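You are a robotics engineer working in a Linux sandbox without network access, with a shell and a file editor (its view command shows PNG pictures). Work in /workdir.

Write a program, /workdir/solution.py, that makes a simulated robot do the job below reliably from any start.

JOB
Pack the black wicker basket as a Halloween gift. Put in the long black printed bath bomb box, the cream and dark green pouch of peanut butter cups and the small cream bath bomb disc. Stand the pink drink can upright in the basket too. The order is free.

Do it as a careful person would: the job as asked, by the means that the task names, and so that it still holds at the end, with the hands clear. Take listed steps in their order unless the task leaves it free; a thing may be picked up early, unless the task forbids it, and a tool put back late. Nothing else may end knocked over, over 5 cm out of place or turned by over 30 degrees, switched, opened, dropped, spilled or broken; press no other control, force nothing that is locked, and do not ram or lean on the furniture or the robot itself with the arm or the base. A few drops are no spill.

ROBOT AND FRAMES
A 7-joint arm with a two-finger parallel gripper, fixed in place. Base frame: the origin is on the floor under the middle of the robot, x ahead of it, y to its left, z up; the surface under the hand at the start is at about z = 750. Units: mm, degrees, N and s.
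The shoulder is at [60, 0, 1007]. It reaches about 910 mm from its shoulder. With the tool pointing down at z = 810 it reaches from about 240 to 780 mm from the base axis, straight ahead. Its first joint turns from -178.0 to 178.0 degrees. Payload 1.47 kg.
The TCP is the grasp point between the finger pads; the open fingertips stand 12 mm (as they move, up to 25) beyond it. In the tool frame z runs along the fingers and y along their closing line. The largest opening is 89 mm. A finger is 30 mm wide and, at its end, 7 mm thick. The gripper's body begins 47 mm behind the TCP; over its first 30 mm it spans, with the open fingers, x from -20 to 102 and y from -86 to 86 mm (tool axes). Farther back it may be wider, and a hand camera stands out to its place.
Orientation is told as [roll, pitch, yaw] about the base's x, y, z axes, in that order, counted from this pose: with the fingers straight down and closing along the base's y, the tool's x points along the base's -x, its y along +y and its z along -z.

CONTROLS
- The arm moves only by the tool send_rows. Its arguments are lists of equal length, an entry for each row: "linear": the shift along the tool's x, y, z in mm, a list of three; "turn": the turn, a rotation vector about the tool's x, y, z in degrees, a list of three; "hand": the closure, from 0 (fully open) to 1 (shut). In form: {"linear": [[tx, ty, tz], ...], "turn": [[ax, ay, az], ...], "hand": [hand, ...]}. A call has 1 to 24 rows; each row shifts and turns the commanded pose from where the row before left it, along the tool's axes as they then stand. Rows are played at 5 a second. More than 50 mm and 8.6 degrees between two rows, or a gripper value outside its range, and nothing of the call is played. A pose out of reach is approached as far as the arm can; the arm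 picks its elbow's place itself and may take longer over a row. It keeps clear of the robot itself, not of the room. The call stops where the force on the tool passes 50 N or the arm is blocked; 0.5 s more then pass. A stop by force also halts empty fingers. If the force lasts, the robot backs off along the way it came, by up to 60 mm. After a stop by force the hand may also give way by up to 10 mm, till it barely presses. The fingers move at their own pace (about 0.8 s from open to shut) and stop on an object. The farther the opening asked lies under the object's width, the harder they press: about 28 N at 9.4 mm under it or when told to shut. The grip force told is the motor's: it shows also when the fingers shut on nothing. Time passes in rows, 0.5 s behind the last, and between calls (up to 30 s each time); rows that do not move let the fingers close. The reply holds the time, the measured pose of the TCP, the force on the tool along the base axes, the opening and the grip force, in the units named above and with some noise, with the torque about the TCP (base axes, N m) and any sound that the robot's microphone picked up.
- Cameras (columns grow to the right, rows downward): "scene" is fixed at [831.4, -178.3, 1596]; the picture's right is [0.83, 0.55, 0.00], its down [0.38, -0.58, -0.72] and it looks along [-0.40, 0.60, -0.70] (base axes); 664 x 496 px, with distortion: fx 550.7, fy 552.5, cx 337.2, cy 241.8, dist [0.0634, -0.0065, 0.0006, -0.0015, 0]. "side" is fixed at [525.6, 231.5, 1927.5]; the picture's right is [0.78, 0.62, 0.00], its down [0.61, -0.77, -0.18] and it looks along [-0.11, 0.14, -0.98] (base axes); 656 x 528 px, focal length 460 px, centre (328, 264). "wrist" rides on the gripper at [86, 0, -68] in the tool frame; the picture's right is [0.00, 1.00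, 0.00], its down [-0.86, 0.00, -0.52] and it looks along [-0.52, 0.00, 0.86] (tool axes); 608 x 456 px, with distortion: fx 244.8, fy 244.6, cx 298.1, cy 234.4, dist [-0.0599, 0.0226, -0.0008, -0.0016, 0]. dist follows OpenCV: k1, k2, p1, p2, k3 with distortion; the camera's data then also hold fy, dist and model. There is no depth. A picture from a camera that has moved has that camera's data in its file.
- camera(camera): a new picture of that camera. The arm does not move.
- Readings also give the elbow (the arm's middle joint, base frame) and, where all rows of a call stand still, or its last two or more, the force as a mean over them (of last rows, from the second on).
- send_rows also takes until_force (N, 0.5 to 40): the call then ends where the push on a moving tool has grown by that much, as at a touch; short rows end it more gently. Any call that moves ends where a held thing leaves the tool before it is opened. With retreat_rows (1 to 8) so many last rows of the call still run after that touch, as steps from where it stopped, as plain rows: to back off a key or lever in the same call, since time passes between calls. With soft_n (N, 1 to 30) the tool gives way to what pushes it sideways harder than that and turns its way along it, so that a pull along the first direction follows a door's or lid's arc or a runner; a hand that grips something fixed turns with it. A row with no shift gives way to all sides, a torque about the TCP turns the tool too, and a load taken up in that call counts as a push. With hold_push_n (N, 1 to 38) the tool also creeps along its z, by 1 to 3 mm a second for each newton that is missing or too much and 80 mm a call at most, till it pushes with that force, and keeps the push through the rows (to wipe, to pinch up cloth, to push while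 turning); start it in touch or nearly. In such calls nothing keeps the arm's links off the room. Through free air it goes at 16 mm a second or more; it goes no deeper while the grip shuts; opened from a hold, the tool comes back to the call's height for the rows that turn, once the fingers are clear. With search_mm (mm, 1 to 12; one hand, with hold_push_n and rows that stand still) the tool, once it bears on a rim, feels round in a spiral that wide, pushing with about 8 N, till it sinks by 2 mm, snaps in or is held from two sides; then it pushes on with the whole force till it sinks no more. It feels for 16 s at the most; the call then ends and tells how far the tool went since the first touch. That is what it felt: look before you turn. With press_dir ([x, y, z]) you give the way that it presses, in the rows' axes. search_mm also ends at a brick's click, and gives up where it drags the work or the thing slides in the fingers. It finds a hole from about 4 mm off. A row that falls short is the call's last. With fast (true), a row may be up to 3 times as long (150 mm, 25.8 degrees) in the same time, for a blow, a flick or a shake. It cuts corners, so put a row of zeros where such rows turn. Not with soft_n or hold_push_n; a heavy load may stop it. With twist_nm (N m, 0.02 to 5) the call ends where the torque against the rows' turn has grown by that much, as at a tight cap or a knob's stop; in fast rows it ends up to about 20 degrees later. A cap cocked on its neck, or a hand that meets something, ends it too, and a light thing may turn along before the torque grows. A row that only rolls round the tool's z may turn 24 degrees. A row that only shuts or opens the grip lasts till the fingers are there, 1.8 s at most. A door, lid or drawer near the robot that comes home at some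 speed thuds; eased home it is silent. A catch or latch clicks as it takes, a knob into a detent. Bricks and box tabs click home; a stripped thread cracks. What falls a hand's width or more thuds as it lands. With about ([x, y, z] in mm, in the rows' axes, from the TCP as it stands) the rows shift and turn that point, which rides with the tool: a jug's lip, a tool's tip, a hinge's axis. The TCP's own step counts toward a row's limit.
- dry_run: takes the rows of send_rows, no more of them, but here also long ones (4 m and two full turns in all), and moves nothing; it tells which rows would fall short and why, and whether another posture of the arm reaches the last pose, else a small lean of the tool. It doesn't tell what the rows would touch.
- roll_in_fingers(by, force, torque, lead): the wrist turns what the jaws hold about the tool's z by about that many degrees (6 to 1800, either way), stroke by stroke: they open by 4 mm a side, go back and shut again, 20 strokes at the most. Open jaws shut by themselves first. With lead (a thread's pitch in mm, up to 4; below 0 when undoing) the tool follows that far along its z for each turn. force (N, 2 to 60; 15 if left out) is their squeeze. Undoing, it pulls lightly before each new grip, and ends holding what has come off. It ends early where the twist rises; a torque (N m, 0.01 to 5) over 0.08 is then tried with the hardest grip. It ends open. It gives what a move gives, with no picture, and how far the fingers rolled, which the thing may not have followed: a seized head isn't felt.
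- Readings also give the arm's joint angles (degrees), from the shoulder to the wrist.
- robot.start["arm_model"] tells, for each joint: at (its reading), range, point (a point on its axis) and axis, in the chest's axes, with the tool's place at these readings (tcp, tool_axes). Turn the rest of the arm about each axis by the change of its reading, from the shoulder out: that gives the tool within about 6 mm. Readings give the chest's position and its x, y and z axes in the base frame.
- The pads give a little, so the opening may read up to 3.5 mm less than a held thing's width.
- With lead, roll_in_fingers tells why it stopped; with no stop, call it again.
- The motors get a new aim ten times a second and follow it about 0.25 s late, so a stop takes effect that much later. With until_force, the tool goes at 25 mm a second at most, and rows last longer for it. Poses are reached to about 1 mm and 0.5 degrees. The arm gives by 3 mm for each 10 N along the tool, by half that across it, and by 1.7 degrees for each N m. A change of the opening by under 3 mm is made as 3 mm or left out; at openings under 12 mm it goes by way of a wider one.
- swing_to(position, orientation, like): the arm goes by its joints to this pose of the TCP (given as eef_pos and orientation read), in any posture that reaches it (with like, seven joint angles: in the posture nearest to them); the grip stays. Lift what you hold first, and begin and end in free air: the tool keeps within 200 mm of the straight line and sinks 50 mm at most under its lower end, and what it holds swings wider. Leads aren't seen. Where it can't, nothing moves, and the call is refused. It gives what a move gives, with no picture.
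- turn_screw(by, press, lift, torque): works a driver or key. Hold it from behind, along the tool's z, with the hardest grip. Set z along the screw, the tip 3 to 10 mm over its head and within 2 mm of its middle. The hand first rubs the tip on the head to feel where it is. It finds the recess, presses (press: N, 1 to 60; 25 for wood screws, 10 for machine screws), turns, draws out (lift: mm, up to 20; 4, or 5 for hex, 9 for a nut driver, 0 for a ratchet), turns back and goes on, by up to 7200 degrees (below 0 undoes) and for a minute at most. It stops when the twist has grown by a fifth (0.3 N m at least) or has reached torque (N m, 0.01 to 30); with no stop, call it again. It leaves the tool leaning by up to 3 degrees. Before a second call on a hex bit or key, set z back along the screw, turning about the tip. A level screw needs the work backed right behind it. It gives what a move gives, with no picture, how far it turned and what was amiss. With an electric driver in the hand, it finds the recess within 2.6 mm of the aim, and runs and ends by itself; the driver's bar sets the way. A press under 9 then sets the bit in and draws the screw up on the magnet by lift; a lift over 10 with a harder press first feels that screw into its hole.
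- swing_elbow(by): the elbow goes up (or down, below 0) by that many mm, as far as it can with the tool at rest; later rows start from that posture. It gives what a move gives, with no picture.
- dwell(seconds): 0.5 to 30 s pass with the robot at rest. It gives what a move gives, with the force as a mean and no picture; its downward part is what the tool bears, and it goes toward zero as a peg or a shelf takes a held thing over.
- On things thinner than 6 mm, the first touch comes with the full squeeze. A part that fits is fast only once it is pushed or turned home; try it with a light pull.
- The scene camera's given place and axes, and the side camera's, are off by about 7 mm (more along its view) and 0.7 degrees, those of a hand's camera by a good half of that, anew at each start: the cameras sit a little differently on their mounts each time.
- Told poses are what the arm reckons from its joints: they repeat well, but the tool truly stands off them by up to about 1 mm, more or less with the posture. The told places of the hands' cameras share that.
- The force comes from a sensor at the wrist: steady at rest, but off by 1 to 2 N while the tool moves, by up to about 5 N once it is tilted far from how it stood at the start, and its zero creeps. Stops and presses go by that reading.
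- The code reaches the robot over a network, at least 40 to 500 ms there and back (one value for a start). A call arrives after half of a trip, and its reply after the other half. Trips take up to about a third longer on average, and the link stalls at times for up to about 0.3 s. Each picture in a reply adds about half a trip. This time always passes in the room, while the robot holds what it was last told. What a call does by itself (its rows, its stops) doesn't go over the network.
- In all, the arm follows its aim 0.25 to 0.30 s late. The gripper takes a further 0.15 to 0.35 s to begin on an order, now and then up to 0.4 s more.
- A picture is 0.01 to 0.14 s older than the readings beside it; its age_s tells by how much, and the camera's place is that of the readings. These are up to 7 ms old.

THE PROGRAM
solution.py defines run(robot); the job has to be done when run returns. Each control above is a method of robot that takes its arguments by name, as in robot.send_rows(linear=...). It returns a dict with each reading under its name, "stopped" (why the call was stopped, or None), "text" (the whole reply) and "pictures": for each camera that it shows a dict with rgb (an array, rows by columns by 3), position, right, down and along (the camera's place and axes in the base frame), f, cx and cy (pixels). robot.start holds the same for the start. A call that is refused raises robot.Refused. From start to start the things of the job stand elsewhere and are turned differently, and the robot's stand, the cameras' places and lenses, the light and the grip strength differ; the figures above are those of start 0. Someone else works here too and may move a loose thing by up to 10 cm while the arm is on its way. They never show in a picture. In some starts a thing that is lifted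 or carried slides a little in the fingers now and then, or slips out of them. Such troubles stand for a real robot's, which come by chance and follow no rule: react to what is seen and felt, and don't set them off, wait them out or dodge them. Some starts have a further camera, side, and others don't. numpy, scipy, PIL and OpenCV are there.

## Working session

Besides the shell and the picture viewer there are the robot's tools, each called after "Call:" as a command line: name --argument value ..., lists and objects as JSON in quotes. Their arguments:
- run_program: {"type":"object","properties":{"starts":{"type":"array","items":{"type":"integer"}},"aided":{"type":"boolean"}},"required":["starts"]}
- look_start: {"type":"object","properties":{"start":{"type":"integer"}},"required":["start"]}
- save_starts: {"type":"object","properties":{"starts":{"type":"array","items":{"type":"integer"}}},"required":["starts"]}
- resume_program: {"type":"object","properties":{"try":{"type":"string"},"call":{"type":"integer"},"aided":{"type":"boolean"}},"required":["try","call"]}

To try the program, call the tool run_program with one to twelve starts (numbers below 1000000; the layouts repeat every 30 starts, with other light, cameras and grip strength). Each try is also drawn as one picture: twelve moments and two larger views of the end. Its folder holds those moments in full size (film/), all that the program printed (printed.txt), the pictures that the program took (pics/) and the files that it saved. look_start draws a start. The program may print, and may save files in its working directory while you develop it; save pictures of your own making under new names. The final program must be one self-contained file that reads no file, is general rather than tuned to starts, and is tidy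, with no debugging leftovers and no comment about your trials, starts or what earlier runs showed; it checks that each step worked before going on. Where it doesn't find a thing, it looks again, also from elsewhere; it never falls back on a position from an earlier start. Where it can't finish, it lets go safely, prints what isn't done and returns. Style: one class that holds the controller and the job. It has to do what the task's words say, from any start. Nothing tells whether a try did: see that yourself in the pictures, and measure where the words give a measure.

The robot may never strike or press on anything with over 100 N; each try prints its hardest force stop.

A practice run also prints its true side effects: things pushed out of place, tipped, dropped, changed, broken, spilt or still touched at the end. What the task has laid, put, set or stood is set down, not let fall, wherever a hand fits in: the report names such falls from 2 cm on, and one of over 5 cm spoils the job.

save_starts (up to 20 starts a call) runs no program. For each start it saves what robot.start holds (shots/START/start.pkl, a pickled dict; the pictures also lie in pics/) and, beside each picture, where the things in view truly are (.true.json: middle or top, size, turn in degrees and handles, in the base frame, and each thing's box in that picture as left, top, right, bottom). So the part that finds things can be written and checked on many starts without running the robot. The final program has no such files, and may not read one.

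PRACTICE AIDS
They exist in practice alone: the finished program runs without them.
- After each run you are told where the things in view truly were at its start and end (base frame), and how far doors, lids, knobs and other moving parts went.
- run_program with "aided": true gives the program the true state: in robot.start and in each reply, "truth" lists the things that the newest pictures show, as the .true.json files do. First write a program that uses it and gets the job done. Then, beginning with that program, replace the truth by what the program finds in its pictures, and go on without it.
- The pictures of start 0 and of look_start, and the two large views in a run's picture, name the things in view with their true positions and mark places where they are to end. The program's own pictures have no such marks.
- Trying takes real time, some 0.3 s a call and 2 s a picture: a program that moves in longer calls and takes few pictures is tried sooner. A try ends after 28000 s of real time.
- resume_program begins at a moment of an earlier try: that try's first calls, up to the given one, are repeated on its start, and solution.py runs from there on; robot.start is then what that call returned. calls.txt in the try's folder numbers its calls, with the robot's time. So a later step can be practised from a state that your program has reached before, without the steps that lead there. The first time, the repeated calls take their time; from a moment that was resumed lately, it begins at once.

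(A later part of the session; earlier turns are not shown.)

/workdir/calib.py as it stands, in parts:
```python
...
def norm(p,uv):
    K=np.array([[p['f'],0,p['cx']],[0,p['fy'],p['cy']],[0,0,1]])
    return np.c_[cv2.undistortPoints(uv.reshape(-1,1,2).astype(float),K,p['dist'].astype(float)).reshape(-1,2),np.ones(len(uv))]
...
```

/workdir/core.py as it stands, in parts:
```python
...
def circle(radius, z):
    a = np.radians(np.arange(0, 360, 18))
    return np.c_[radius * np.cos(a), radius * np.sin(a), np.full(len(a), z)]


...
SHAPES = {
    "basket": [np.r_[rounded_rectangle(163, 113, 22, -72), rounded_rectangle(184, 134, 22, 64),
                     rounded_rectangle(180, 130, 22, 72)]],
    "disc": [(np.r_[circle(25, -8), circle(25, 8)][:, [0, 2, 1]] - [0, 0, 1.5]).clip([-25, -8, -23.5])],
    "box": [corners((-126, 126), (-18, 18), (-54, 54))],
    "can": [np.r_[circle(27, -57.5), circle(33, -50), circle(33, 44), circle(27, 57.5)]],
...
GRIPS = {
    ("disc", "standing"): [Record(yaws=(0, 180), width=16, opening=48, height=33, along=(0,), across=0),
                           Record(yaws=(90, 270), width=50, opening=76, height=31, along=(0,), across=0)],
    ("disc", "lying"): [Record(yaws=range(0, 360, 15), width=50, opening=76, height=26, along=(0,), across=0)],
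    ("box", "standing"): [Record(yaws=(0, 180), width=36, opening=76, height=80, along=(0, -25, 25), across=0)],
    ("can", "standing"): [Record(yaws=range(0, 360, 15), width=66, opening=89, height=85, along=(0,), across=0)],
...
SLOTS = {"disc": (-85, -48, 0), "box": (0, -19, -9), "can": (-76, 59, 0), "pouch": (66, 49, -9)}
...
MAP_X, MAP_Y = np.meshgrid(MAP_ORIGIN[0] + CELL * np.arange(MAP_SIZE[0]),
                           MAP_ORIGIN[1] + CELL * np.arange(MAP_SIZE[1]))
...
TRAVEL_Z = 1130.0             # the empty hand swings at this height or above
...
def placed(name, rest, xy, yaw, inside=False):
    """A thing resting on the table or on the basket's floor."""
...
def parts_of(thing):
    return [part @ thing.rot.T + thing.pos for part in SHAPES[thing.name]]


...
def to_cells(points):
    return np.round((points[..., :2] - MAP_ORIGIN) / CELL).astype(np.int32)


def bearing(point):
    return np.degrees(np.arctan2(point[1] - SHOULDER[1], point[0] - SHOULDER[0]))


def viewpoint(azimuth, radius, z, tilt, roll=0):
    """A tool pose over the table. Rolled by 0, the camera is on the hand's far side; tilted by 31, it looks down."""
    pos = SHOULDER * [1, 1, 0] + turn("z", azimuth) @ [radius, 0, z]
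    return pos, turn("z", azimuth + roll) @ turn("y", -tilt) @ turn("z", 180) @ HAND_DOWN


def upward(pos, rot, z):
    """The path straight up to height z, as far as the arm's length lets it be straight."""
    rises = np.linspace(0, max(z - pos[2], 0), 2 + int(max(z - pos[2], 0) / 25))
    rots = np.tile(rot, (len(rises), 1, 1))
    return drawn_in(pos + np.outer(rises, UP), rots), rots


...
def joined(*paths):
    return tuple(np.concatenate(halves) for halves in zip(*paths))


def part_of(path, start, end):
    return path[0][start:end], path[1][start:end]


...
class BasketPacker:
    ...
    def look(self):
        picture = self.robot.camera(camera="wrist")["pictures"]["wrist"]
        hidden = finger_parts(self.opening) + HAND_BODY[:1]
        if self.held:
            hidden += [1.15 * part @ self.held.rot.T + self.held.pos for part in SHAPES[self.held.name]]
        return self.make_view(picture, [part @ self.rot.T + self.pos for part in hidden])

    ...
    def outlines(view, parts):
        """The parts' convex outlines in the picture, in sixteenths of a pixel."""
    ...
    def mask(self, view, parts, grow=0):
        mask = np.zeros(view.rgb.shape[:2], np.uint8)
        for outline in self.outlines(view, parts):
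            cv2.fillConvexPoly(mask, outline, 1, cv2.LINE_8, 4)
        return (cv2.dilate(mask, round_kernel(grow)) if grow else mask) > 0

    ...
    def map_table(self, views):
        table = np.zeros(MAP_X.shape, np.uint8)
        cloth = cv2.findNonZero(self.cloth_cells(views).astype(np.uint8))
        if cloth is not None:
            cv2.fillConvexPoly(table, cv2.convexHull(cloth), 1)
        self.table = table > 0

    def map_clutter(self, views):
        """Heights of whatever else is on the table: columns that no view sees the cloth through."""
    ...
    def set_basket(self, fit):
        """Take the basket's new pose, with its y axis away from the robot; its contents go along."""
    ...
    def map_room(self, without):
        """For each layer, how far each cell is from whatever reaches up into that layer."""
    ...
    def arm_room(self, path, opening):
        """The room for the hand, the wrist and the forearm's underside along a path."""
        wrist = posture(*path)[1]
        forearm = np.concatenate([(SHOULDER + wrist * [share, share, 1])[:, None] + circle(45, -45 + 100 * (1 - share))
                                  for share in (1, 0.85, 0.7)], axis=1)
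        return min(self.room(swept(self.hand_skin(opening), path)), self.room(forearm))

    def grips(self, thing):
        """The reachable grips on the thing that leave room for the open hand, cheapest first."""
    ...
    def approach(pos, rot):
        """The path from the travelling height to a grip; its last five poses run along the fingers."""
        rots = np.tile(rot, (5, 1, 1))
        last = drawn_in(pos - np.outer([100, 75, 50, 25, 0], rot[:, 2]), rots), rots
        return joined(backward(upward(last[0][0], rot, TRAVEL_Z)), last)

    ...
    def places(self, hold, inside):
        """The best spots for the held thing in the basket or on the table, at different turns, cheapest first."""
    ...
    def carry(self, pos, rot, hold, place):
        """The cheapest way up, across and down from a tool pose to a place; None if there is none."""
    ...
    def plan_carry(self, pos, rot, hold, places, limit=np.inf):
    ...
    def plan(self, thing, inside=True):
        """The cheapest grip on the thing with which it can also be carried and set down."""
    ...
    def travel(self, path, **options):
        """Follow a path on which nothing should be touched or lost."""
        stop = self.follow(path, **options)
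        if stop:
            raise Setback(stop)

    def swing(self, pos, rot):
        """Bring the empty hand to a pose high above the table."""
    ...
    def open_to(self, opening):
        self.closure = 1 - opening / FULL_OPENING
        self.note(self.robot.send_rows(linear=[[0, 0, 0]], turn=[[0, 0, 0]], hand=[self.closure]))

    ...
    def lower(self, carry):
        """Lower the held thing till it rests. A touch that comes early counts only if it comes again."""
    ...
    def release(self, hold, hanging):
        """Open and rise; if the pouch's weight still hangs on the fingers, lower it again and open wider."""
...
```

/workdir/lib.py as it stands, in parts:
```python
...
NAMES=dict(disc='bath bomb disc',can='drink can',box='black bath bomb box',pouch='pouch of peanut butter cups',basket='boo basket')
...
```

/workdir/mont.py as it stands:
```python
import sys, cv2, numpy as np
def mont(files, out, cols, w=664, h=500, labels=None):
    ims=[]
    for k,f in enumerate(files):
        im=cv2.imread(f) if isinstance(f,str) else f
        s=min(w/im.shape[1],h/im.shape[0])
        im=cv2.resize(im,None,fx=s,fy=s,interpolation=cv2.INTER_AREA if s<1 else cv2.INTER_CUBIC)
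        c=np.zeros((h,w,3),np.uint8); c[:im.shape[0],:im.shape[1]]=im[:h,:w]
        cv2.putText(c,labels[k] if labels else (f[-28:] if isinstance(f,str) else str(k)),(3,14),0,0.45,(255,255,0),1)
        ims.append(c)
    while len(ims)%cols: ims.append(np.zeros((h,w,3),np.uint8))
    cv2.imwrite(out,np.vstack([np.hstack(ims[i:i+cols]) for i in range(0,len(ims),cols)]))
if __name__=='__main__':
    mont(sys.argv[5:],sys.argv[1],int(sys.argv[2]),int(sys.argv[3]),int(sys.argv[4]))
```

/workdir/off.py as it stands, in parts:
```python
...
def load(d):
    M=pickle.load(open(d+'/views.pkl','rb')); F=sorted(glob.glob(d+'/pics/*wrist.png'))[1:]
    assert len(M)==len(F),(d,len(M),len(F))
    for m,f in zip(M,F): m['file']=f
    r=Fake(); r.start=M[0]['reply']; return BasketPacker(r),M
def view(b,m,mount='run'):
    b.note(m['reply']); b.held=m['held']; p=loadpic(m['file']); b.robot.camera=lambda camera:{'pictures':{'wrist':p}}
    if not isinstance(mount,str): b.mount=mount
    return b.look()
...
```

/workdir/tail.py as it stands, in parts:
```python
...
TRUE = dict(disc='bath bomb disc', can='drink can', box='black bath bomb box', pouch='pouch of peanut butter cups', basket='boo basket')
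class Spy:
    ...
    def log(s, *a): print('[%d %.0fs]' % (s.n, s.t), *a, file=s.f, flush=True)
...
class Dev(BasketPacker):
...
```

View /workdir/runs/009_start4/film.png

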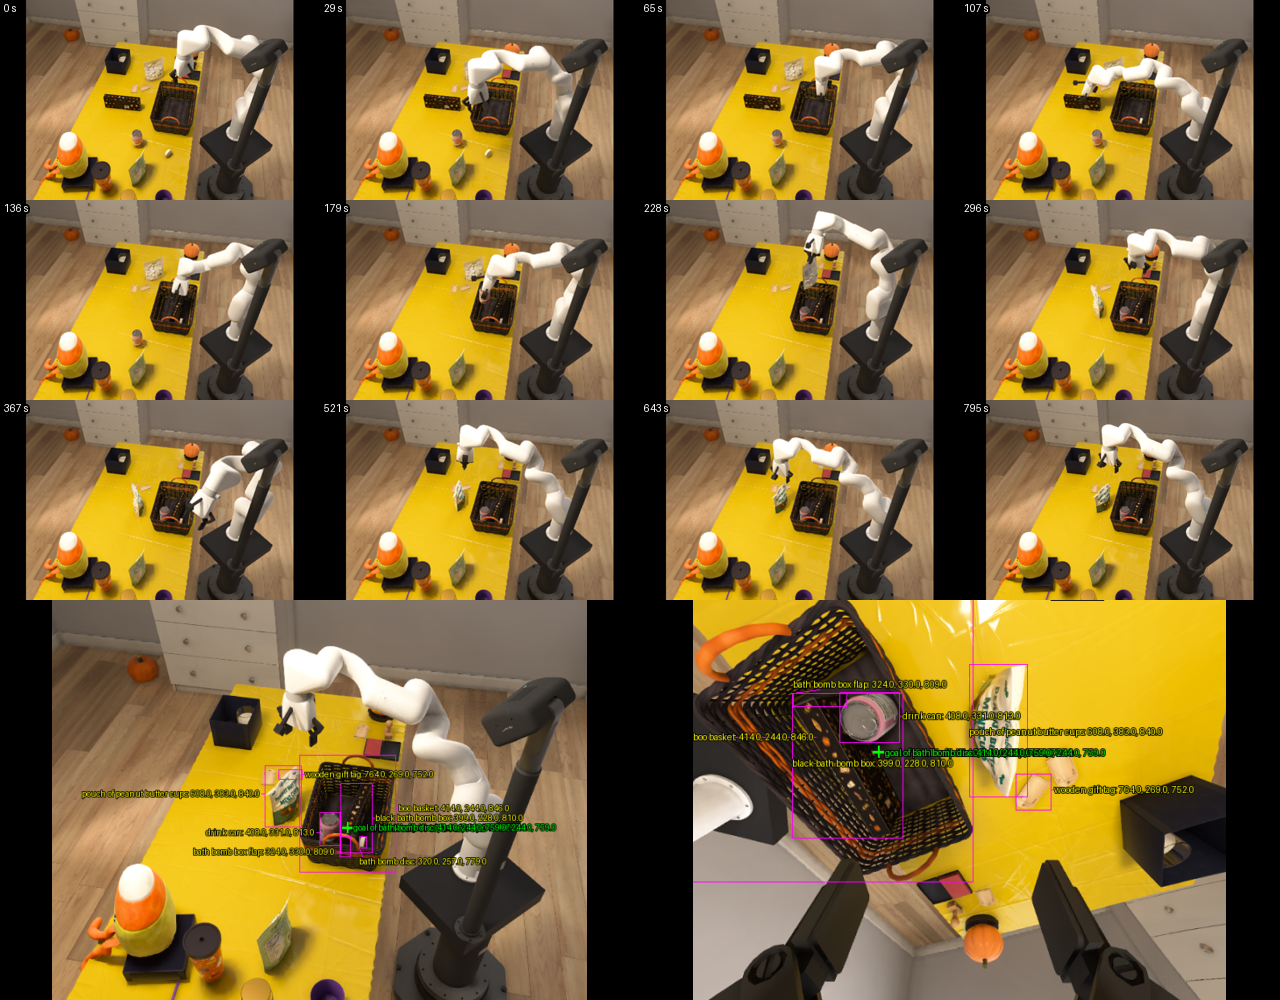

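```bash
cd /workdir && cat > f.sh <<'E'
sed -e 's/ j \[[^]]*\]//' -e 's/; the commanded.*//' -e 's/send_rows  //' -e 's/  */ /g' | cut -c1-190
E
grep -E "pouch|PRINT|MOVED|STOP|open_to|load" runs/009_start6/log.txt | tail -32 | sh f.sh; echo; grep -E "disc|PRINT|MOVED" runs/009_start10/log.txt | head -8 | sh f.sh; echo; grep -E "can|PRINT|MOVED|left" runs/009_start11/log.txt | head -24 | sh f.sh; echo; grep -E "PRINT|MOVED|left" runs/009_start5/log.txt | sh f.sh
```

```text
[32 63s] load 0.76 tcp [ 326.2 258.1 1022.4] open 49.9 gf 28 | at [327.0, 258.0, 1015.0] tilt 0 slide [ 0.5 0.6 -0.1]
[35 76s] STOP row 18: FORCE [326.6, 258.7, 787.1] [0.5, 0.0, 0.2] open 49.9
[36 77s] open_to 64 tcp [326.6 258.7 787.1] open 63.5 gf 0 | at [327.0, 258.0, 779.0] tilt 0 slide [-0.1 0.8 0.6]
[52 107s] open_to 0 tcp [616.7 472.3 830.7] open 35.1 gf 28 | at [617.0, 472.0, 804.0] tilt 0 slide [-0.5 0.3 0.6]
[55 114s] load 0.65 tcp [ 399.3 234.7 1023. ] open 35.1 gf 28 | at [399.0, 235.0, 996.0] tilt 1 slide [ 0.4 -0. 1.1]
[58 126s] STOP row 18: FORCE [400.9, 234.3, 836.5] [-0.2, -0.2, 0.1] open 35.1
[59 127s] open_to 50 tcp [400.8 234.2 836.3] open 50.5 gf 0 | at [400.0, 235.0, 810.0] tilt 0 slide [ 1.1 -0.1 0.5]
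[75 162s] open_to 0 tcp [394.9 635.6 835.6] open 65.5 gf 28 | at [395.0, 635.0, 808.0] tilt 0 slide [-0.5 0.5 -0. ]
[78 170s] load 3.40 tcp [ 405.7 335.8 1028.1] open 65.5 gf 28 | at [405.0, 335.0, 1000.0] tilt 0 slide [-1.2 0. 0.3]
[81 182s] STOP row 18: FORCE [404.1, 334.6, 841.6] [0.4, 0.2, -2.6] open 65.5
[82 183s] open_to 80 tcp [404.1 334.6 841.7] open 80.3 gf 0 | at [404.0, 333.0, 813.0] tilt 0 slide [-1.6 1. 0.8]
[89 197s] PLAN uv [66. 49.] pouch standing tilt 0 lean -33.0 w 2 room 85.0 cost 88 104 17s
[93 222s] refit 1 pouch s [840. 39.] y291 q0.85-0.10 bare0.08 px19243 green0.09 ERR [2.7 1.4] yaw 9 tilt 0 z 847.0 shift 2 turn 4
[95 225s] refit 1 pouch s [839. 38.] y294 q0.82-0.15 bare0.09 px28057 green0.07 ERR [ 2.7 -0.6] yaw 12 tilt 0 z 847.0 shift 2 turn 3
[96 228s] MOVED pouch of peanut butter cups [838.0, 41.0, 847.0] -78.0 -> [845.0, 43.0, 845.0] None None tcp [852.3, 45.6, 928.1]
[97 228s] last pouch s [840. 40.] y291 q0.85-0.59 bare0.08 px39750 green0.06 ERR [ 0.4 -4.4] yaw None tilt None z 845.0
[98 229s] STOP row 1: the held thing left the tool [852.4, 45.4, 927.9] [0.3, 0.2, 0.1] open 13.6
[98 229s] open_to 0 tcp [852.4 45.4 927.9] open 13.6 gf 2 | at [846.0, 43.0, 844.0] tilt None slide [ -0.3 51.8 -14.1]
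[99 231s] open_to 76 tcp [852.3 45.5 928.2] open 76.0 gf 0 | at [831.0, 37.0, 841.0] tilt None slide [ -0.1 67. -20.2]
[100 233s] PRINT Looking again (the fingers did not close on the pouch of peanut butter cups).
[127 277s] find pouch s [842. 41.] y104 q0.72-0.15 bare0.09 px17997 green0.09 ERR [-0.5 -3.9] yaw None tilt None z 843.0 belief 0.69 next 0.07 standing [-102.3 776.2]
[127 277s] PLAN uv [63.2 51.8] pouch standing tilt 0 lean -18.0 w 2 room 98.0 cost 59 78 1s
[131 289s] refit 1 pouch s [841. 37.] y105 q0.82-0.20 bare0.09 px10316 green0.08 ERR [-3.5 -1.9] yaw None tilt None z 843.0 shift 4 turn 1
[133 292s] refit 1 pouch s [841. 37.] y103 q0.80-0.20 bare0.10 px15376 green0.07 ERR [-3.4 -2.1] yaw None tilt None z 843.0 shift 3 turn -2
[135 295s] last pouch s [840. 40.] y105 q0.60-0.23 bare0.21 px30248 green0.04 ERR [-0.5 -1.9] yaw None tilt None z 842.0
[136 298s] open_to 0 tcp [826.6 36.4 928.2] open 1.7 gf 24 | at [833.0, 39.0, 843.0] tilt None slide [-0.7 20.1 2.6]
[139 306s] load 1.83 tcp [ 495.1 234.9 1198.8] open 1.2 gf 24 | at [483.0, 251.0, 1067.0] tilt None slide [-19.6 2.9 51.3]
[141 314s] STOP row 9: the held thing left the tool [495.5, 235.8, 1028.5] [0.5, 0.2, 0.0] open 0.0
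[141 314s] PRINT Looking again (stopped in row 9: the held thing left the tool
[142 315s] load -0.03 tcp [ 495.5 235.8 1028.4] open 0.0 gf 23 | at [488.0, 253.0, 848.0] tilt None slide [-18.7 -0.6 99.9]
[168 357s] find pouch s in [504. 258.] y96 q0.72-0.36 bare0.03 px8532 green0.01 ERR [ 3.8 -17. ] yaw None tilt None z 848.0 belief 0.47 next 0.26 standing [-110.3 763.7]
[168 357s] PRINT The basket is packed.

[20 27s] find disc s [340. 401.] y69 q0.91-0.05 bare0.04 px966 ERR [ 0.1 -0.4] yaw 0 tilt 0 z 773.0 belief 0.86 next 0.26 standing [ 620.2 -529.9]
[91 196s] PRINT Looking again (there is no way to grip and carry the bath bomb disc).
[116 235s] find disc s [341. 400.] y69 q0.92-0.04 bare0.03 px1866 ERR [-0.9 -1.4] yaw 0 tilt 0 z 773.0 belief 1.00 next 0.06 standing [668.2 616.6]
[116 235s] PRINT Looking again (there is no way to grip and carry the bath bomb disc).
[141 273s] find disc s [340. 400.] y67 q0.88-0.05 bare0.06 px1151 ERR [-0.9 -0.4] yaw -2 tilt 0 z 773.0 belief 0.95 next 0.22 lying [335. 402.]
[141 273s] PRINT Looking again (there is no way to grip and carry the bath bomb disc).
[166 312s] find disc s [340. 401.] y69 q0.92-0.05 bare0.04 px970 ERR [ 0.1 -0.4] yaw 0 tilt 0 z 773.0 belief 0.99 next 0.17 lying [337. 402.]
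[166 312s] PRINT Looking again (there is no way to grip and carry the bath bomb disc).

[20 31s] find can s [ 551. -214.] y0 q0.50-0.06 bare0.14 px7357 pink0.22 ERR [0. 0.] yaw 14 tilt 0 z 807.0 belief 0.44 next -0.35 standing [1006. 116.]
[67 150s] PLAN uv [-67.5 61.8] can standing tilt 20 lean 0.0 w 66 room 20.0 cost 21 59 5s
[71 165s] refit 1 can s [ 552. -215.] y0 q0.51-0.10 bare0.05 px6576 pink0.13 ERR [ 1. -1.] yaw 14 tilt 0 z 807.0 shift 1 turn 0
[73 168s] refit 1 can s [ 551. -214.] y0 q0.34-0.04 bare0.04 px11751 pink0.16 ERR [0. 0.] yaw 14 tilt 0 z 807.0 shift 1 turn 0
[75 171s] last can s [ 552. -215.] y0 q0.20-0.13 bare0.05 px28116 pink0.21 ERR [ 1. -1.] yaw 14 tilt 0 z 807.0
[78 178s] STOP row 6: the held thing left the tool [552.8, -214.6, 1031.1] [0.5, 0.5, 0.5] open 5.5
[78 178s] PRINT Looking again (stopped in row 6: the held thing left the tool
[105 221s] find can s [ 543. -204.] y0 q0.46-0.05 bare0.14 px7984 pink0.21 ERR [0. 2.] yaw 7 tilt 0 z 807.0 belief 0.53 next -0.21 standing [1012. 36.]
[105 221s] PLAN uv [-67.5 61.8] can standing tilt 20 lean 0.0 w 66 room 20.0 cost 21 62 5s
[109 238s] refit 1 can s [ 544. -206.] y0 q0.53-0.10 bare0.05 px6551 pink0.13 ERR [1. 0.] yaw 7 tilt 0 z 807.0 shift 2 turn 0
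[111 241s] refit 1 can s [ 542. -205.] y0 q0.35-0.04 bare0.03 px11673 pink0.16 ERR [-1. 1.] yaw 7 tilt 0 z 807.0 shift 2 turn 0
[113 244s] last can s [ 544. -206.] y0 q0.20-0.11 bare0.04 px27831 pink0.21 ERR [1. 0.] yaw 7 tilt 0 z 807.0
[128 283s] refit 2 can s in [ 373. -302.] y405 q0.42-0.11 bare0.00 px3707 pink0.27 ERR [ 1.1 -1.6] yaw 7 tilt 0 z 813.0 shift 3 turn 0
[137 299s] MOVED rolled socks [399.0, -981.0, 777.0] None -> [395.0, -985.0, 775.0] 135.0 28 tcp [86.2, -754.4, 927.7]
[152 341s] refit 2 can s in [ 374. -305.] y405 q0.19-0.16 bare0.00 px3095 pink0.20 ERR [ 0.1 -4.6] yaw 7 tilt 0 z 813.0 shift 6 turn 0
[152 341s] PRINT Looking again (the drink can is not seen where it was put).
[177 381s] NOTFOUND can s in [ 373. -304.] y0 q0.20-0.16 bare0.00 px3134 pink0.22 ERR [ 2. -2.] yaw -38 tilt 0 z 813.0 belief 0.16 next -0.16 lying [ 388.5 -333.8]
[177 381s] PRINT Looking again (not found: drink can).
[202 425s] NOTFOUND can s in [ 373. -305.] y0 q0.22-0.15 bare0.00 px3063 pink0.21 ERR [ 2. -3.] yaw -38 tilt 0 z 813.0 belief 0.19 next -0.17 lying [ 390.2 -333.8]
[202 425s] PRINT Looking again (not found: drink can).
[227 468s] NOTFOUND can s in [ 373. -304.] y0 q0.20-0.15 bare0.00 px3102 pink0.23 ERR [ 2. -2.] yaw -38 tilt 0 z 813.0 belief 0.17 next -0.18 lying [ 396.3 -325.4]
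[227 468s] PRINT Looking again (not found: drink can).
[252 513s] NOTFOUND can s in [ 373. -304.] y0 q0.19-0.16 bare0.00 px3117 pink0.21 ERR [ 2. -2.] yaw -38 tilt 0 z 813.0 belief 0.16 next -0.19 lying [ 396. -324.]
[252 513s] PRINT Looking again (not found: drink can).

[72 197s] MOVED drink can [91.0, 470.0, 807.0] 123.0 -> [155.0, 479.0, 807.0] 122.0 0 tcp [89.4, 451.0, 881.8]
[74 199s] PRINT Looking again (the drink can is not where it was).
[149 393s] PRINT The basket is packed.
```

```bash
cd /workdir && cat off.py sets.py t_find.py; ls runs/009_start11/pics | head -30 | tr '\n' ' '
```

```text
import sys,time,importlib
from lib import *
import core
from core import *
from mont import mont
TRUE=NAMES
class Fake: pass
def load(d):
    M=pickle.load(open(d+'/views.pkl','rb')); F=sorted(glob.glob(d+'/pics/*wrist.png'))[1:]
    assert len(M)==len(F),(d,len(M),len(F))
    for m,f in zip(M,F): m['file']=f
    r=Fake(); r.start=M[0]['reply']; return BasketPacker(r),M
def view(b,m,mount='run'):
    b.note(m['reply']); b.held=m['held']; p=loadpic(m['file']); b.robot.camera=lambda camera:{'pictures':{'wrist':p}}
    if not isinstance(mount,str): b.mount=mount
    return b.look()
def true(m,n):
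    t=m['truth'][NAMES[n]]; return t
from off import *
def sets():
    for d in sorted(glob.glob('runs/004_start*')):
        i=startno(d); log=pickle.load(open(d+'/log.pkl','rb'))[0]; P=[loadpic(f) for f in sorted(glob.glob(d+'/pics/*wrist.png'))][1:]
        r=Fake(); r.start=log[0][1]; b=BasketPacker(r); V=[]; b.mount=pickle.load(open('calib.pkl','rb'))[d]
        for (tag,a,_),p in list(zip(log,P))[:8]:
            b.note(a); r.camera=lambda camera:{'pictures':{'wrist':p}}; V.append(b.look())
        yield i,b,V,truth(i)
    b,M=load('runs/007_start3'); b.mount=M[-1]['mount']
    for k in (34,42): yield 3,b,[view(b,m) for m in M[k:k+8]],M[k+7]['truth']
from sets import *
for i,b,V,T in sets():
    b.map_table(V); out='%d '%i
    for n in ['basket','pouch','can','disc','box']:
        F=b.search(V,n,False); t=T[NAMES[n]]; c=np.array(t['centre']); B=lambda f:b.belief(f,None); F.sort(key=lambda f:-B(f)); f=F[0]
        far=[x for x in F if np.linalg.norm(x.pos[:2]-c[:2])>100]; alt=[x for x in F if x.rest!='standing' and np.linalg.norm(x.pos[:2]-c[:2])<=100]
        out+='|%s e%.0f %.2f f%.2f a%.2f '%(n,np.linalg.norm(f.pos[:2]-c[:2]),B(f),B(far[0]) if far else -9,B(alt[0]) if alt else -9)
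        if n=='basket': b.basket=f
    print(out,flush=True)
000_scene.json 000_scene.png 000_side.json 000_side.png 000_wrist.json 000_wrist.png 002_wrist.json 002_wrist.png 005_wrist.json 005_wrist.png 007_wrist.json 007_wrist.png 009_wrist.json 009_wrist.png 012_wrist.json 012_wrist.png 015_wrist.json 015_wrist.png 017_wrist.json 017_wrist.png 019_wrist.json 019_wrist.png 022_wrist.json 022_wrist.png 025_wrist.json 025_wrist.png 030_wrist.json 030_wrist.png 033_wrist.json 033_wrist.png 
```

```bash
cd /workdir && cat mont.py && cat > t_col.py <<'E'
from off import *
tiles=[]
for d in sorted(glob.glob('runs/00[89]_start*')):
    b,M=load(d); b.mount=M[-1]['mount']
    V=[view(b,m) for m in M[:10]]; T=M[9]['truth']; row=[]
    for n in ('can','disc'):
        t=T[NAMES[n]]; th=placed(n,'standing',t['centre'],t['yaw'])
        A=[(b.mask(v,parts_of(th))&v.free).sum() for v in V]; v=V[int(np.argmax(A))]; mk=b.mask(v,parts_of(th))
        ys,xs=np.nonzero(mk); cy,cx=int(ys.mean()),int(xs.mean()); 
        crop=lambda im: cv2.resize(cv2.getRectSubPix(np.ascontiguousarray(im),(90,90),(cx,cy)),(150,150),interpolation=cv2.INTER_NEAREST)
        cls=np.uint8(255*np.dstack([v.pink+0.5*v.orange,v.cream+0.3*v.orange,v.green]).clip(0,1))
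        row+=[crop(v.rgb),crop(cls)]
    im=np.hstack(row); cv2.putText(im,d[14:]+' %s'%np.round(b.cloth_colour).astype(int),(2,12),0,0.4,(255,255,255)); tiles.append(im)
rows=[np.hstack(tiles[i:i+2]) for i in range(0,12,2)]
cv2.imwrite('v/col.png',np.vstack(rows)[...,::-1])
E
python t_col.py
```

```text
import sys, cv2, numpy as np
def mont(files, out, cols, w=664, h=500, labels=None):
    ims=[]
    for k,f in enumerate(files):
        im=cv2.imread(f) if isinstance(f,str) else f
        s=min(w/im.shape[1],h/im.shape[0])
        im=cv2.resize(im,None,fx=s,fy=s,interpolation=cv2.INTER_AREA if s<1 else cv2.INTER_CUBIC)
        c=np.zeros((h,w,3),np.uint8); c[:im.shape[0],:im.shape[1]]=im[:h,:w]
        cv2.putText(c,labels[k] if labels else (f[-28:] if isinstance(f,str) else str(k)),(3,14),0,0.45,(255,255,0),1)
        ims.append(c)
    while len(ims)%cols: ims.append(np.zeros((h,w,3),np.uint8))
    cv2.imwrite(out,np.vstack([np.hstack(ims[i:i+cols]) for i in range(0,len(ims),cols)]))
if __name__=='__main__':
    mont(sys.argv[5:],sys.argv[1],int(sys.argv[2]),int(sys.argv[3]),int(sys.argv[4]))
```

View /workdir/v/col.png

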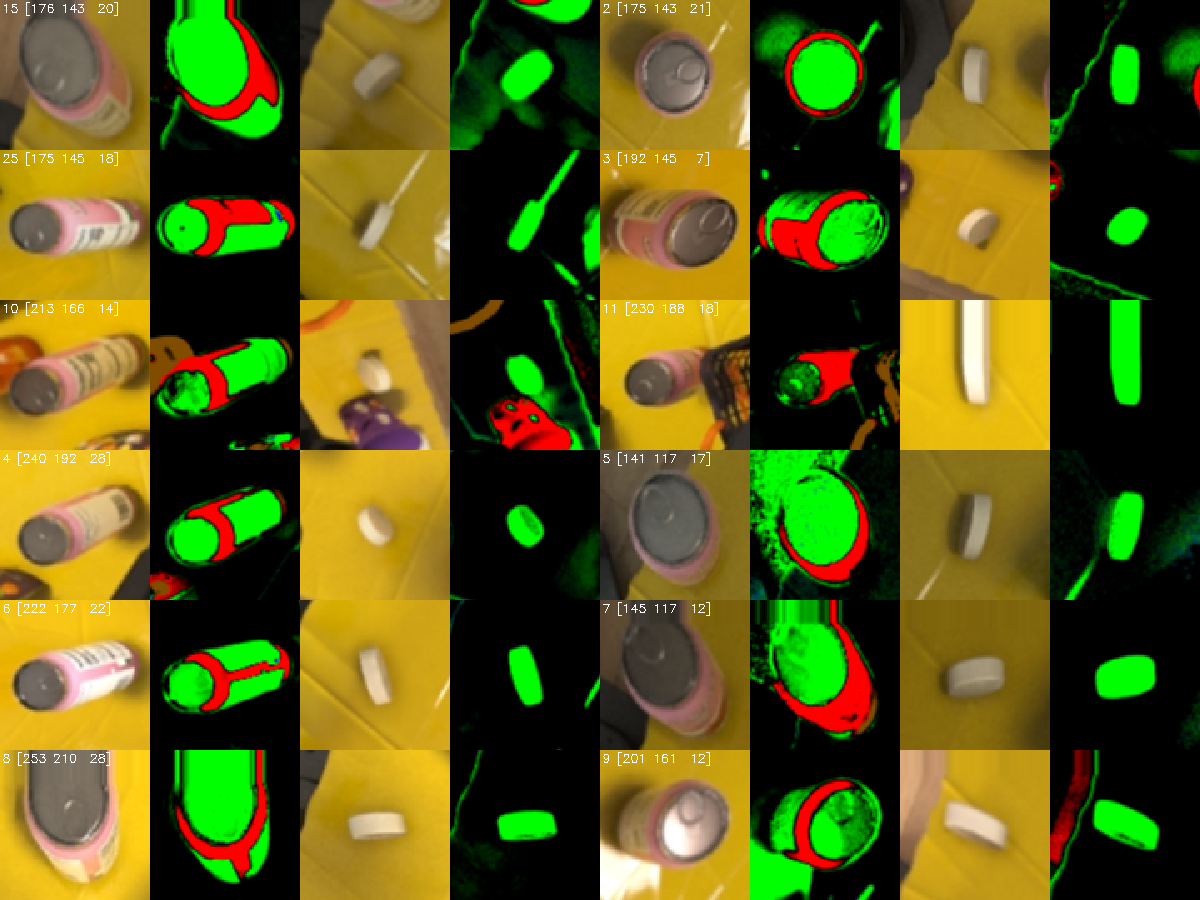

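```bash
cd /workdir && cat > t_10.py <<'E'
from off import *
import sys
d=sys.argv[1]; name=sys.argv[2]; k0=int(sys.argv[3]) if len(sys.argv)>3 else 0
b,M=load(d); b.mount=M[-1]['mount']
V=[view(b,m) for m in M[k0:k0+10]]; T=M[k0+9]['truth']
b.map_table(V); b.set_basket(placed('basket','standing',T[NAMES['basket']]['centre'],T[NAMES['basket']]['yaw']))
for n in SLOTS: b.things[n]=placed(n,'standing',T[NAMES[n]]['centre'],T[NAMES[n]]['yaw'])
b.map_clutter(V); th=b.things[name]; b.map_room(name)
for k,t in T.items():
    if 'centre' in t and np.linalg.norm(np.subtract(t['centre'],th.pos))<250: print(k,t['centre'],t.get('size'))
G=b.grips(th); R=[(b.arm_room(b.approach(g.pos,g.rot),g.opening),g.tilt,g.hold.width,round(g.cost)) for g in G]; print(sorted(R)[::-1][:8])
c=to_cells(th.pos); im=np.uint8(np.clip((b.clutter-750)*1.2,0,255)); im=cv2.cvtColor(im,cv2.COLOR_GRAY2BGR)
im=cv2.resize(im[c[1]-50:c[1]+50,c[0]-50:c[0]+50],None,fx=5,fy=5,interpolation=cv2.INTER_NEAREST)
P=np.concatenate(parts_of(th)); cv2.polylines(im,[cv2.convexHull(np.int32((P[:,:2]-th.pos[:2])/4*5+252))],1,(0,255,0))
for k,t in T.items():
    if 'centre' in t and 'cup' in k or 'tumbler' in k: cv2.circle(im,tuple(np.int32((np.array(t['centre'][:2])-th.pos[:2])/4*5+252)),int(t['size'][0]/2/4*5),(0,0,255))
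A=np.argsort([-(b.mask(v,parts_of(th))&v.free).sum() for v in V])[:5]
mont([im[::-1].copy()]+[V[i].rgb[...,::-1].copy() for i in A],'v/a.png',3,456,342)
E
python t_10.py runs/009_start10 disc
```

```text
bath bomb disc [340.0, 401.0, 773.0] [50.0, 16.0, 47.0]
pouch of crispy chocolates [550.0, 365.0, 845.0] [170.0, 65.0, 190.0]
treat tub [375.0, 505.0, 785.0] [90.0, 88.0, 70.0]
[(0.0, 40, 50, 34), (0.0, 40, 50, 33), (0.0, 35, 50, 31), (0.0, 35, 50, 30), (0.0, 30, 50, 29), (0.0, 30, 50, 27), (0.0, 25, 50, 26), (0.0, 25, 50, 24)]
```

View /workdir/v/a.png

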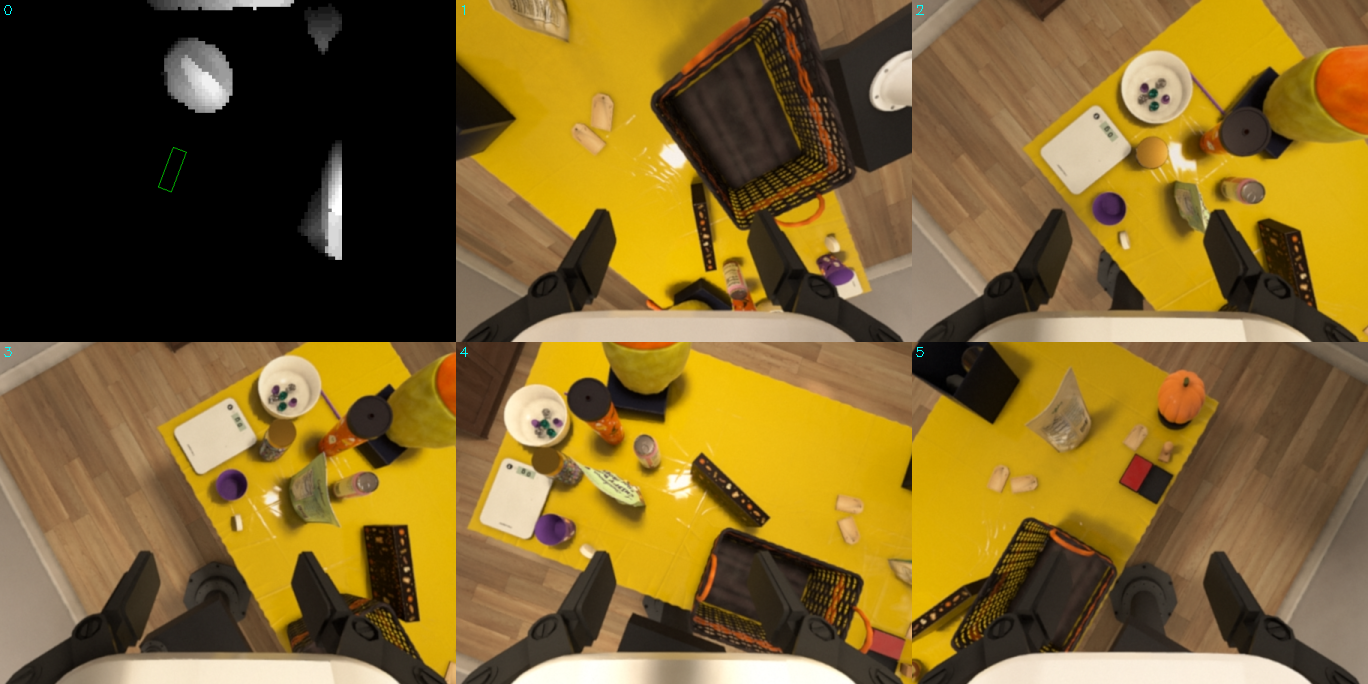

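```bash
cd /workdir && cat > t_ov.py <<'E'
from off import *
d=sys.argv[1]; name=sys.argv[2]; ns=[int(a) for a in sys.argv[3:]]
b,M=load(d); b.mount=M[-1]['mount']; ims=[]; L=[]
for m in M:
    if m['n'] in ns:
        v=view(b,m); im=v.rgb[...,::-1].copy(); th=m['things'].get(name)
        P=parts_of(th) if th else [p@m['held'].rot.T@m['rot'].T+m['rot']@m['held'].pos+m['pos'] for p in SHAPES[name]] if m['held'] else []
        cv2.polylines(im,b.outlines(v,P),True,(255,0,255),1,cv2.LINE_AA,4); ims.append(im); L.append(str(m['n']))
mont(ims,'v/a.png',3,456,342,L)
E
python t_ov.py runs/009_start6 pouch 93 95 97 131 133 135 140
```

```text
(no output)
```

View /workdir/v/a.png

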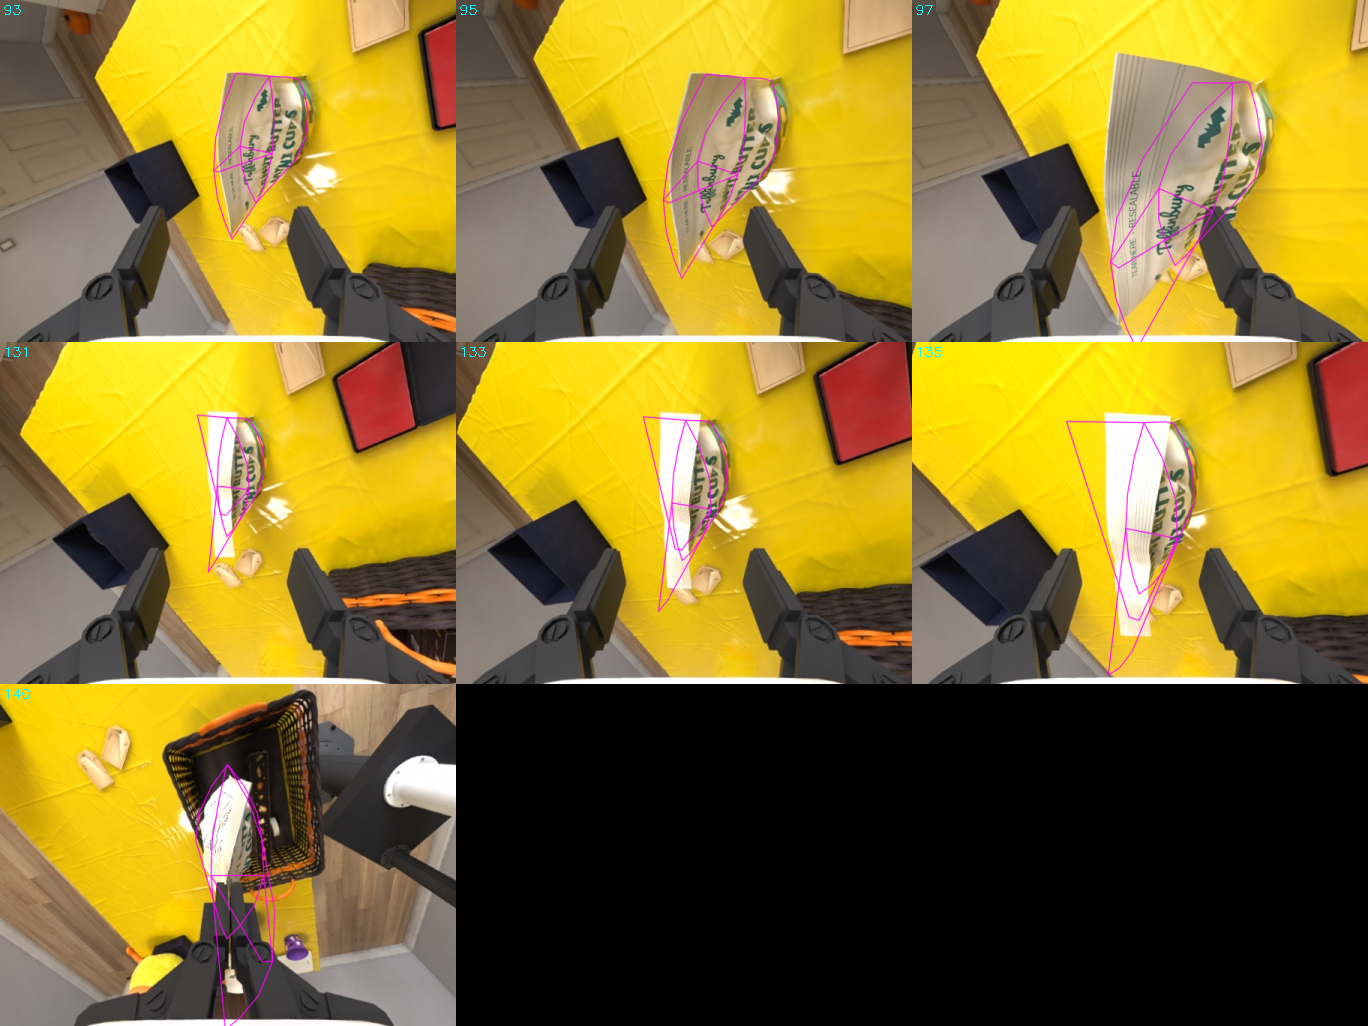

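```bash
cd /workdir && cat > exp_pouch.py <<'E'

def run(robot):
    spy = Spy(robot); d = Dev(spy); import builtins
    T = spy.th
    d.table = np.ones(MAP_X.shape, bool); d.clutter = np.zeros(MAP_X.shape, np.float32); d.mount = np.zeros(6)
    for az in (-45, 45):
        if all(v in T for v in (TRUE['pouch'], TRUE['basket'])): break
        d.swing(*viewpoint(bearing(d.pos) + az, 450, 1230, 33)); d.look()
    t = T[TRUE['basket']]; d.set_basket(placed('basket', 'standing', t['centre'], t['yaw']))
    for n in SLOTS:
        if TRUE[n] in T: t = T[TRUE[n]]; d.things[n] = placed(n, 'standing', t['centre'], t['yaw'])
    p = d.things['pouch']; key = int(p.pos[0])
    h = {606: 160, 735: 150, 707: 140, 838: 152, 384: 150, 620: 130}.get(key, 152)
    GRIPS['pouch', 'standing'] = [Record(yaws=(0, 180), width=2, opening=89, height=h, along=(0,), across=4)]
    SHAPES['pouch'] = [q.clip(-200, [200, 200, h - 97.5 + 38]) for q in SHAPES['pouch']]
    d.holding = lambda: d.held is not None and d.opening > 0.5
    d.last_seen['pouch'] = p.pos
    try:
        for inside in (True, False, True):
            thing = d.things['pouch']; d.map_room('pouch'); g = d.plan(thing, inside); spy.log('h', h, 'tilt', g.tilt, 'lean', g.lean, 'pos', g.pos)
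            spy.busy = TRUE['pouch']; d.aimed = 'pouch'
            path = d.approach(g.pos, g.rot); d.swing(path[0][0], g.rot); d.open_to(g.opening); d.travel(part_of(path, 0, -4)); d.look()
            d.travel(part_of(path, -5, None), until_force=8); d.look(); spy.camera(camera='scene')
            d.held = g.hold; del d.things['pouch']; d.open_to(0)
            if d.reply['stopped']: d.open_to(0)
            d.look(); spy.camera(camera='scene')
            d.table = (abs(MAP_X - p.pos[0]) < 150) & (abs(MAP_Y - p.pos[1]) < 150)
            if not inside: d.last_seen['pouch'] = p.pos
            hold = d.held; carry = d.plan_carry(d.pos, d.rot, hold, d.places(hold, inside))
            d.travel(part_of(carry.up, 0, 4), step=13); d.travel(joined(part_of(carry.up, 4, None), carry.over)); hanging = d.load(); d.look(); spy.camera(camera='scene')
            d.lower(carry); d.release(hold, hanging); d.things['pouch'] = carry.place.thing
            d.travel(upward(d.pos, d.rot, TRAVEL_Z)); d.look(); spy.camera(camera='scene'); t = T[TRUE['pouch']]; spy.log('after', t['centre'], t['size'], 'wanted', carry.place.thing.pos)
            d.things['pouch'] = placed('pouch', 'standing', t['centre'], carry.place.thing.yaw, inside)
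    except Exception: spy.log(traceback.format_exc())
    pickle.dump(spy.views, open('views.pkl', 'wb'))
E
cat core.py tail.py exp_pouch.py > solution.py
```

```text
(no output)
```

Call:
run_program --starts '[2,25,6,10]' --aided true

```text
start 2: the program ran to its end; ended at 63 s after 31 calls; force stops 0; side effects: none; picture: runs/010_start2/film.png
truly, at the start (base frame, mm): black bath bomb box middle [578.0, 571.0, 804.0], turned -24.0 degrees; boo basket middle [449.0, 279.0, 846.0], turned 135.0 degrees; pouch of peanut butter cups middle [735.0, 137.0, 847.0], turned -53.0 degrees; drink can middle [185.0, 515.0, 807.0], turned 11.0 degrees; basket top [449.0, 279.0, 756.0], turned 135.0 degrees; bath bomb disc middle [158.0, 415.0, 773.0], turned 162.0 degrees
truly, at the end (base frame, mm): black bath bomb box middle [578.0, 571.0, 804.0], turned -24.0 degrees; boo basket middle [449.0, 279.0, 846.0], turned 135.0 degrees; pouch of peanut butter cups middle [549.0, 297.0, 850.0]; drink can middle [185.0, 515.0, 807.0], turned 11.0 degrees; basket top [449.0, 279.0, 756.0], turned 135.0 degrees; bath bomb disc middle [158.0, 415.0, 773.0], turned 162.0 degrees; bath bomb box flap middle [694.0, 519.0, 803.0], turned to 0.0 degrees (shut 0.0, open 150.0)
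truly, parts that move: ink pad lid turns from 0 (shut) to 180 (open) degrees: 180 at the start, 180 to 180 on the way, 180 at the end; bath bomb box flap turns from 0 (shut) to 150 (open) degrees: 0 at the start, 0 to 0 on the way, 0 at the end

start 25: the program ran to its end; ended at 58 s after 28 calls; force stops 0; side effects: none; picture: runs/010_start25/film.png
truly, at the start (base frame, mm): black bath bomb box middle [660.0, 538.0, 804.0], turned 30.0 degrees; boo basket middle [414.0, 315.0, 846.0], turned 135.0 degrees; pouch of peanut butter cups middle [707.0, 178.0, 847.0], turned 83.0 degrees; drink can middle [421.0, 742.0, 807.0], turned 102.0 degrees; basket top [414.0, 315.0, 756.0], turned 135.0 degrees; bath bomb disc middle [216.0, 512.0, 773.0], turned -39.0 degrees
truly, at the end (base frame, mm): black bath bomb box middle [660.0, 538.0, 804.0], turned 30.0 degrees; boo basket middle [414.0, 315.0, 846.0], turned 135.0 degrees; pouch of peanut butter cups middle [450.0, 302.0, 850.0]; drink can middle [421.0, 742.0, 807.0], turned 102.0 degrees; basket top [414.0, 315.0, 756.0], turned 135.0 degrees; bath bomb disc middle [216.0, 512.0, 773.0], turned -39.0 degrees
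truly, parts that move: ink pad lid turns from 0 (shut) to 180 (open) degrees: 180 at the start, 180 to 180 on the way, 180 at the end; bath bomb box flap turns from 0 (shut) to 150 (open) degrees: 0 at the start, 0 to 0 on the way, 0 at the end; pumpkin lamp button slides from 0 (shut) to 2 (open) mm: -0 at the start, -0 to -0 on the way, -0 at the end

start 6: the program ran to its end; ended at 60 s after 27 calls; force stops 0; side effects: none; picture: runs/010_start6/film.png
truly, at the start (base frame, mm): black bath bomb box middle [617.0, 472.0, 804.0], turned -102.0 degrees; boo basket middle [414.0, 244.0, 846.0], turned 135.0 degrees; pouch of peanut butter cups middle [838.0, 41.0, 847.0], turned -78.0 degrees; drink can middle [395.0, 635.0, 807.0], turned -143.0 degrees; basket top [414.0, 244.0, 756.0], turned 135.0 degrees; bath bomb disc middle [146.0, 426.0, 773.0], turned -178.0 degrees
truly, at the end (base frame, mm): black bath bomb box middle [617.0, 472.0, 804.0], turned -102.0 degrees; boo basket middle [414.0, 244.0, 846.0], turned 135.0 degrees; pouch of peanut butter cups middle [473.0, 239.0, 851.0]; drink can middle [395.0, 635.0, 807.0], turned -143.0 degrees; basket top [414.0, 244.0, 756.0], turned 135.0 degrees; bath bomb disc middle [146.0, 426.0, 773.0], turned -178.0 degrees; bath bomb box flap middle [590.0, 349.0, 803.0], turned to 0.0 degrees (shut 0.0, open 150.0)
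truly, parts that move: ink pad lid turns from 0 (shut) to 180 (open) degrees: 180 at the start, 180 to 180 on the way, 180 at the end; bath bomb box flap turns from 0 (shut) to 150 (open) degrees: 0 at the start, 0 to 0 on the way, 0 at the end

start 10: the program ran to its end; ended at 45 s after 24 calls; force stops 0; side effects: none; picture: runs/010_start10/film.png
truly, at the start (base frame, mm): black bath bomb box middle [648.0, 70.0, 804.0], turned -114.0 degrees; boo basket middle [415.0, -120.0, 846.0], turned 90.0 degrees; pouch of peanut butter cups middle [620.0, -568.0, 847.0], turned 77.0 degrees; drink can middle [679.0, 326.0, 807.0], turned 122.0 degrees; basket top [415.0, -120.0, 756.0], turned 90.0 degrees; bath bomb disc middle [340.0, 401.0, 773.0], turned -111.0 degrees
truly, at the end (base frame, mm): black bath bomb box middle [648.0, 70.0, 804.0], turned -114.0 degrees; boo basket middle [415.0, -120.0, 846.0], turned 90.0 degrees; pouch of peanut butter cups middle [507.0, -183.0, 841.0]; drink can middle [679.0, 326.0, 807.0], turned 122.0 degrees; basket top [415.0, -120.0, 756.0], turned 90.0 degrees; bath bomb disc middle [340.0, 401.0, 773.0], turned -111.0 degrees; bath bomb box flap middle [597.0, -46.0, 803.0], turned to 0.0 degrees (shut 0.0, open 150.0)
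truly, parts that move: ink pad lid turns from 0 (shut) to 180 (open) degrees: 180 at the start, 180 to 180 on the way, 180 at the end; pumpkin lamp button slides from 0 (shut) to 2 (open) mm: -0 at the start, -0 to -0 on the way, -0 at the end; bath bomb box flap turns from 0 (shut) to 150 (open) degrees: 0 at the start, 0 to 0 on the way, 0 at the end
```

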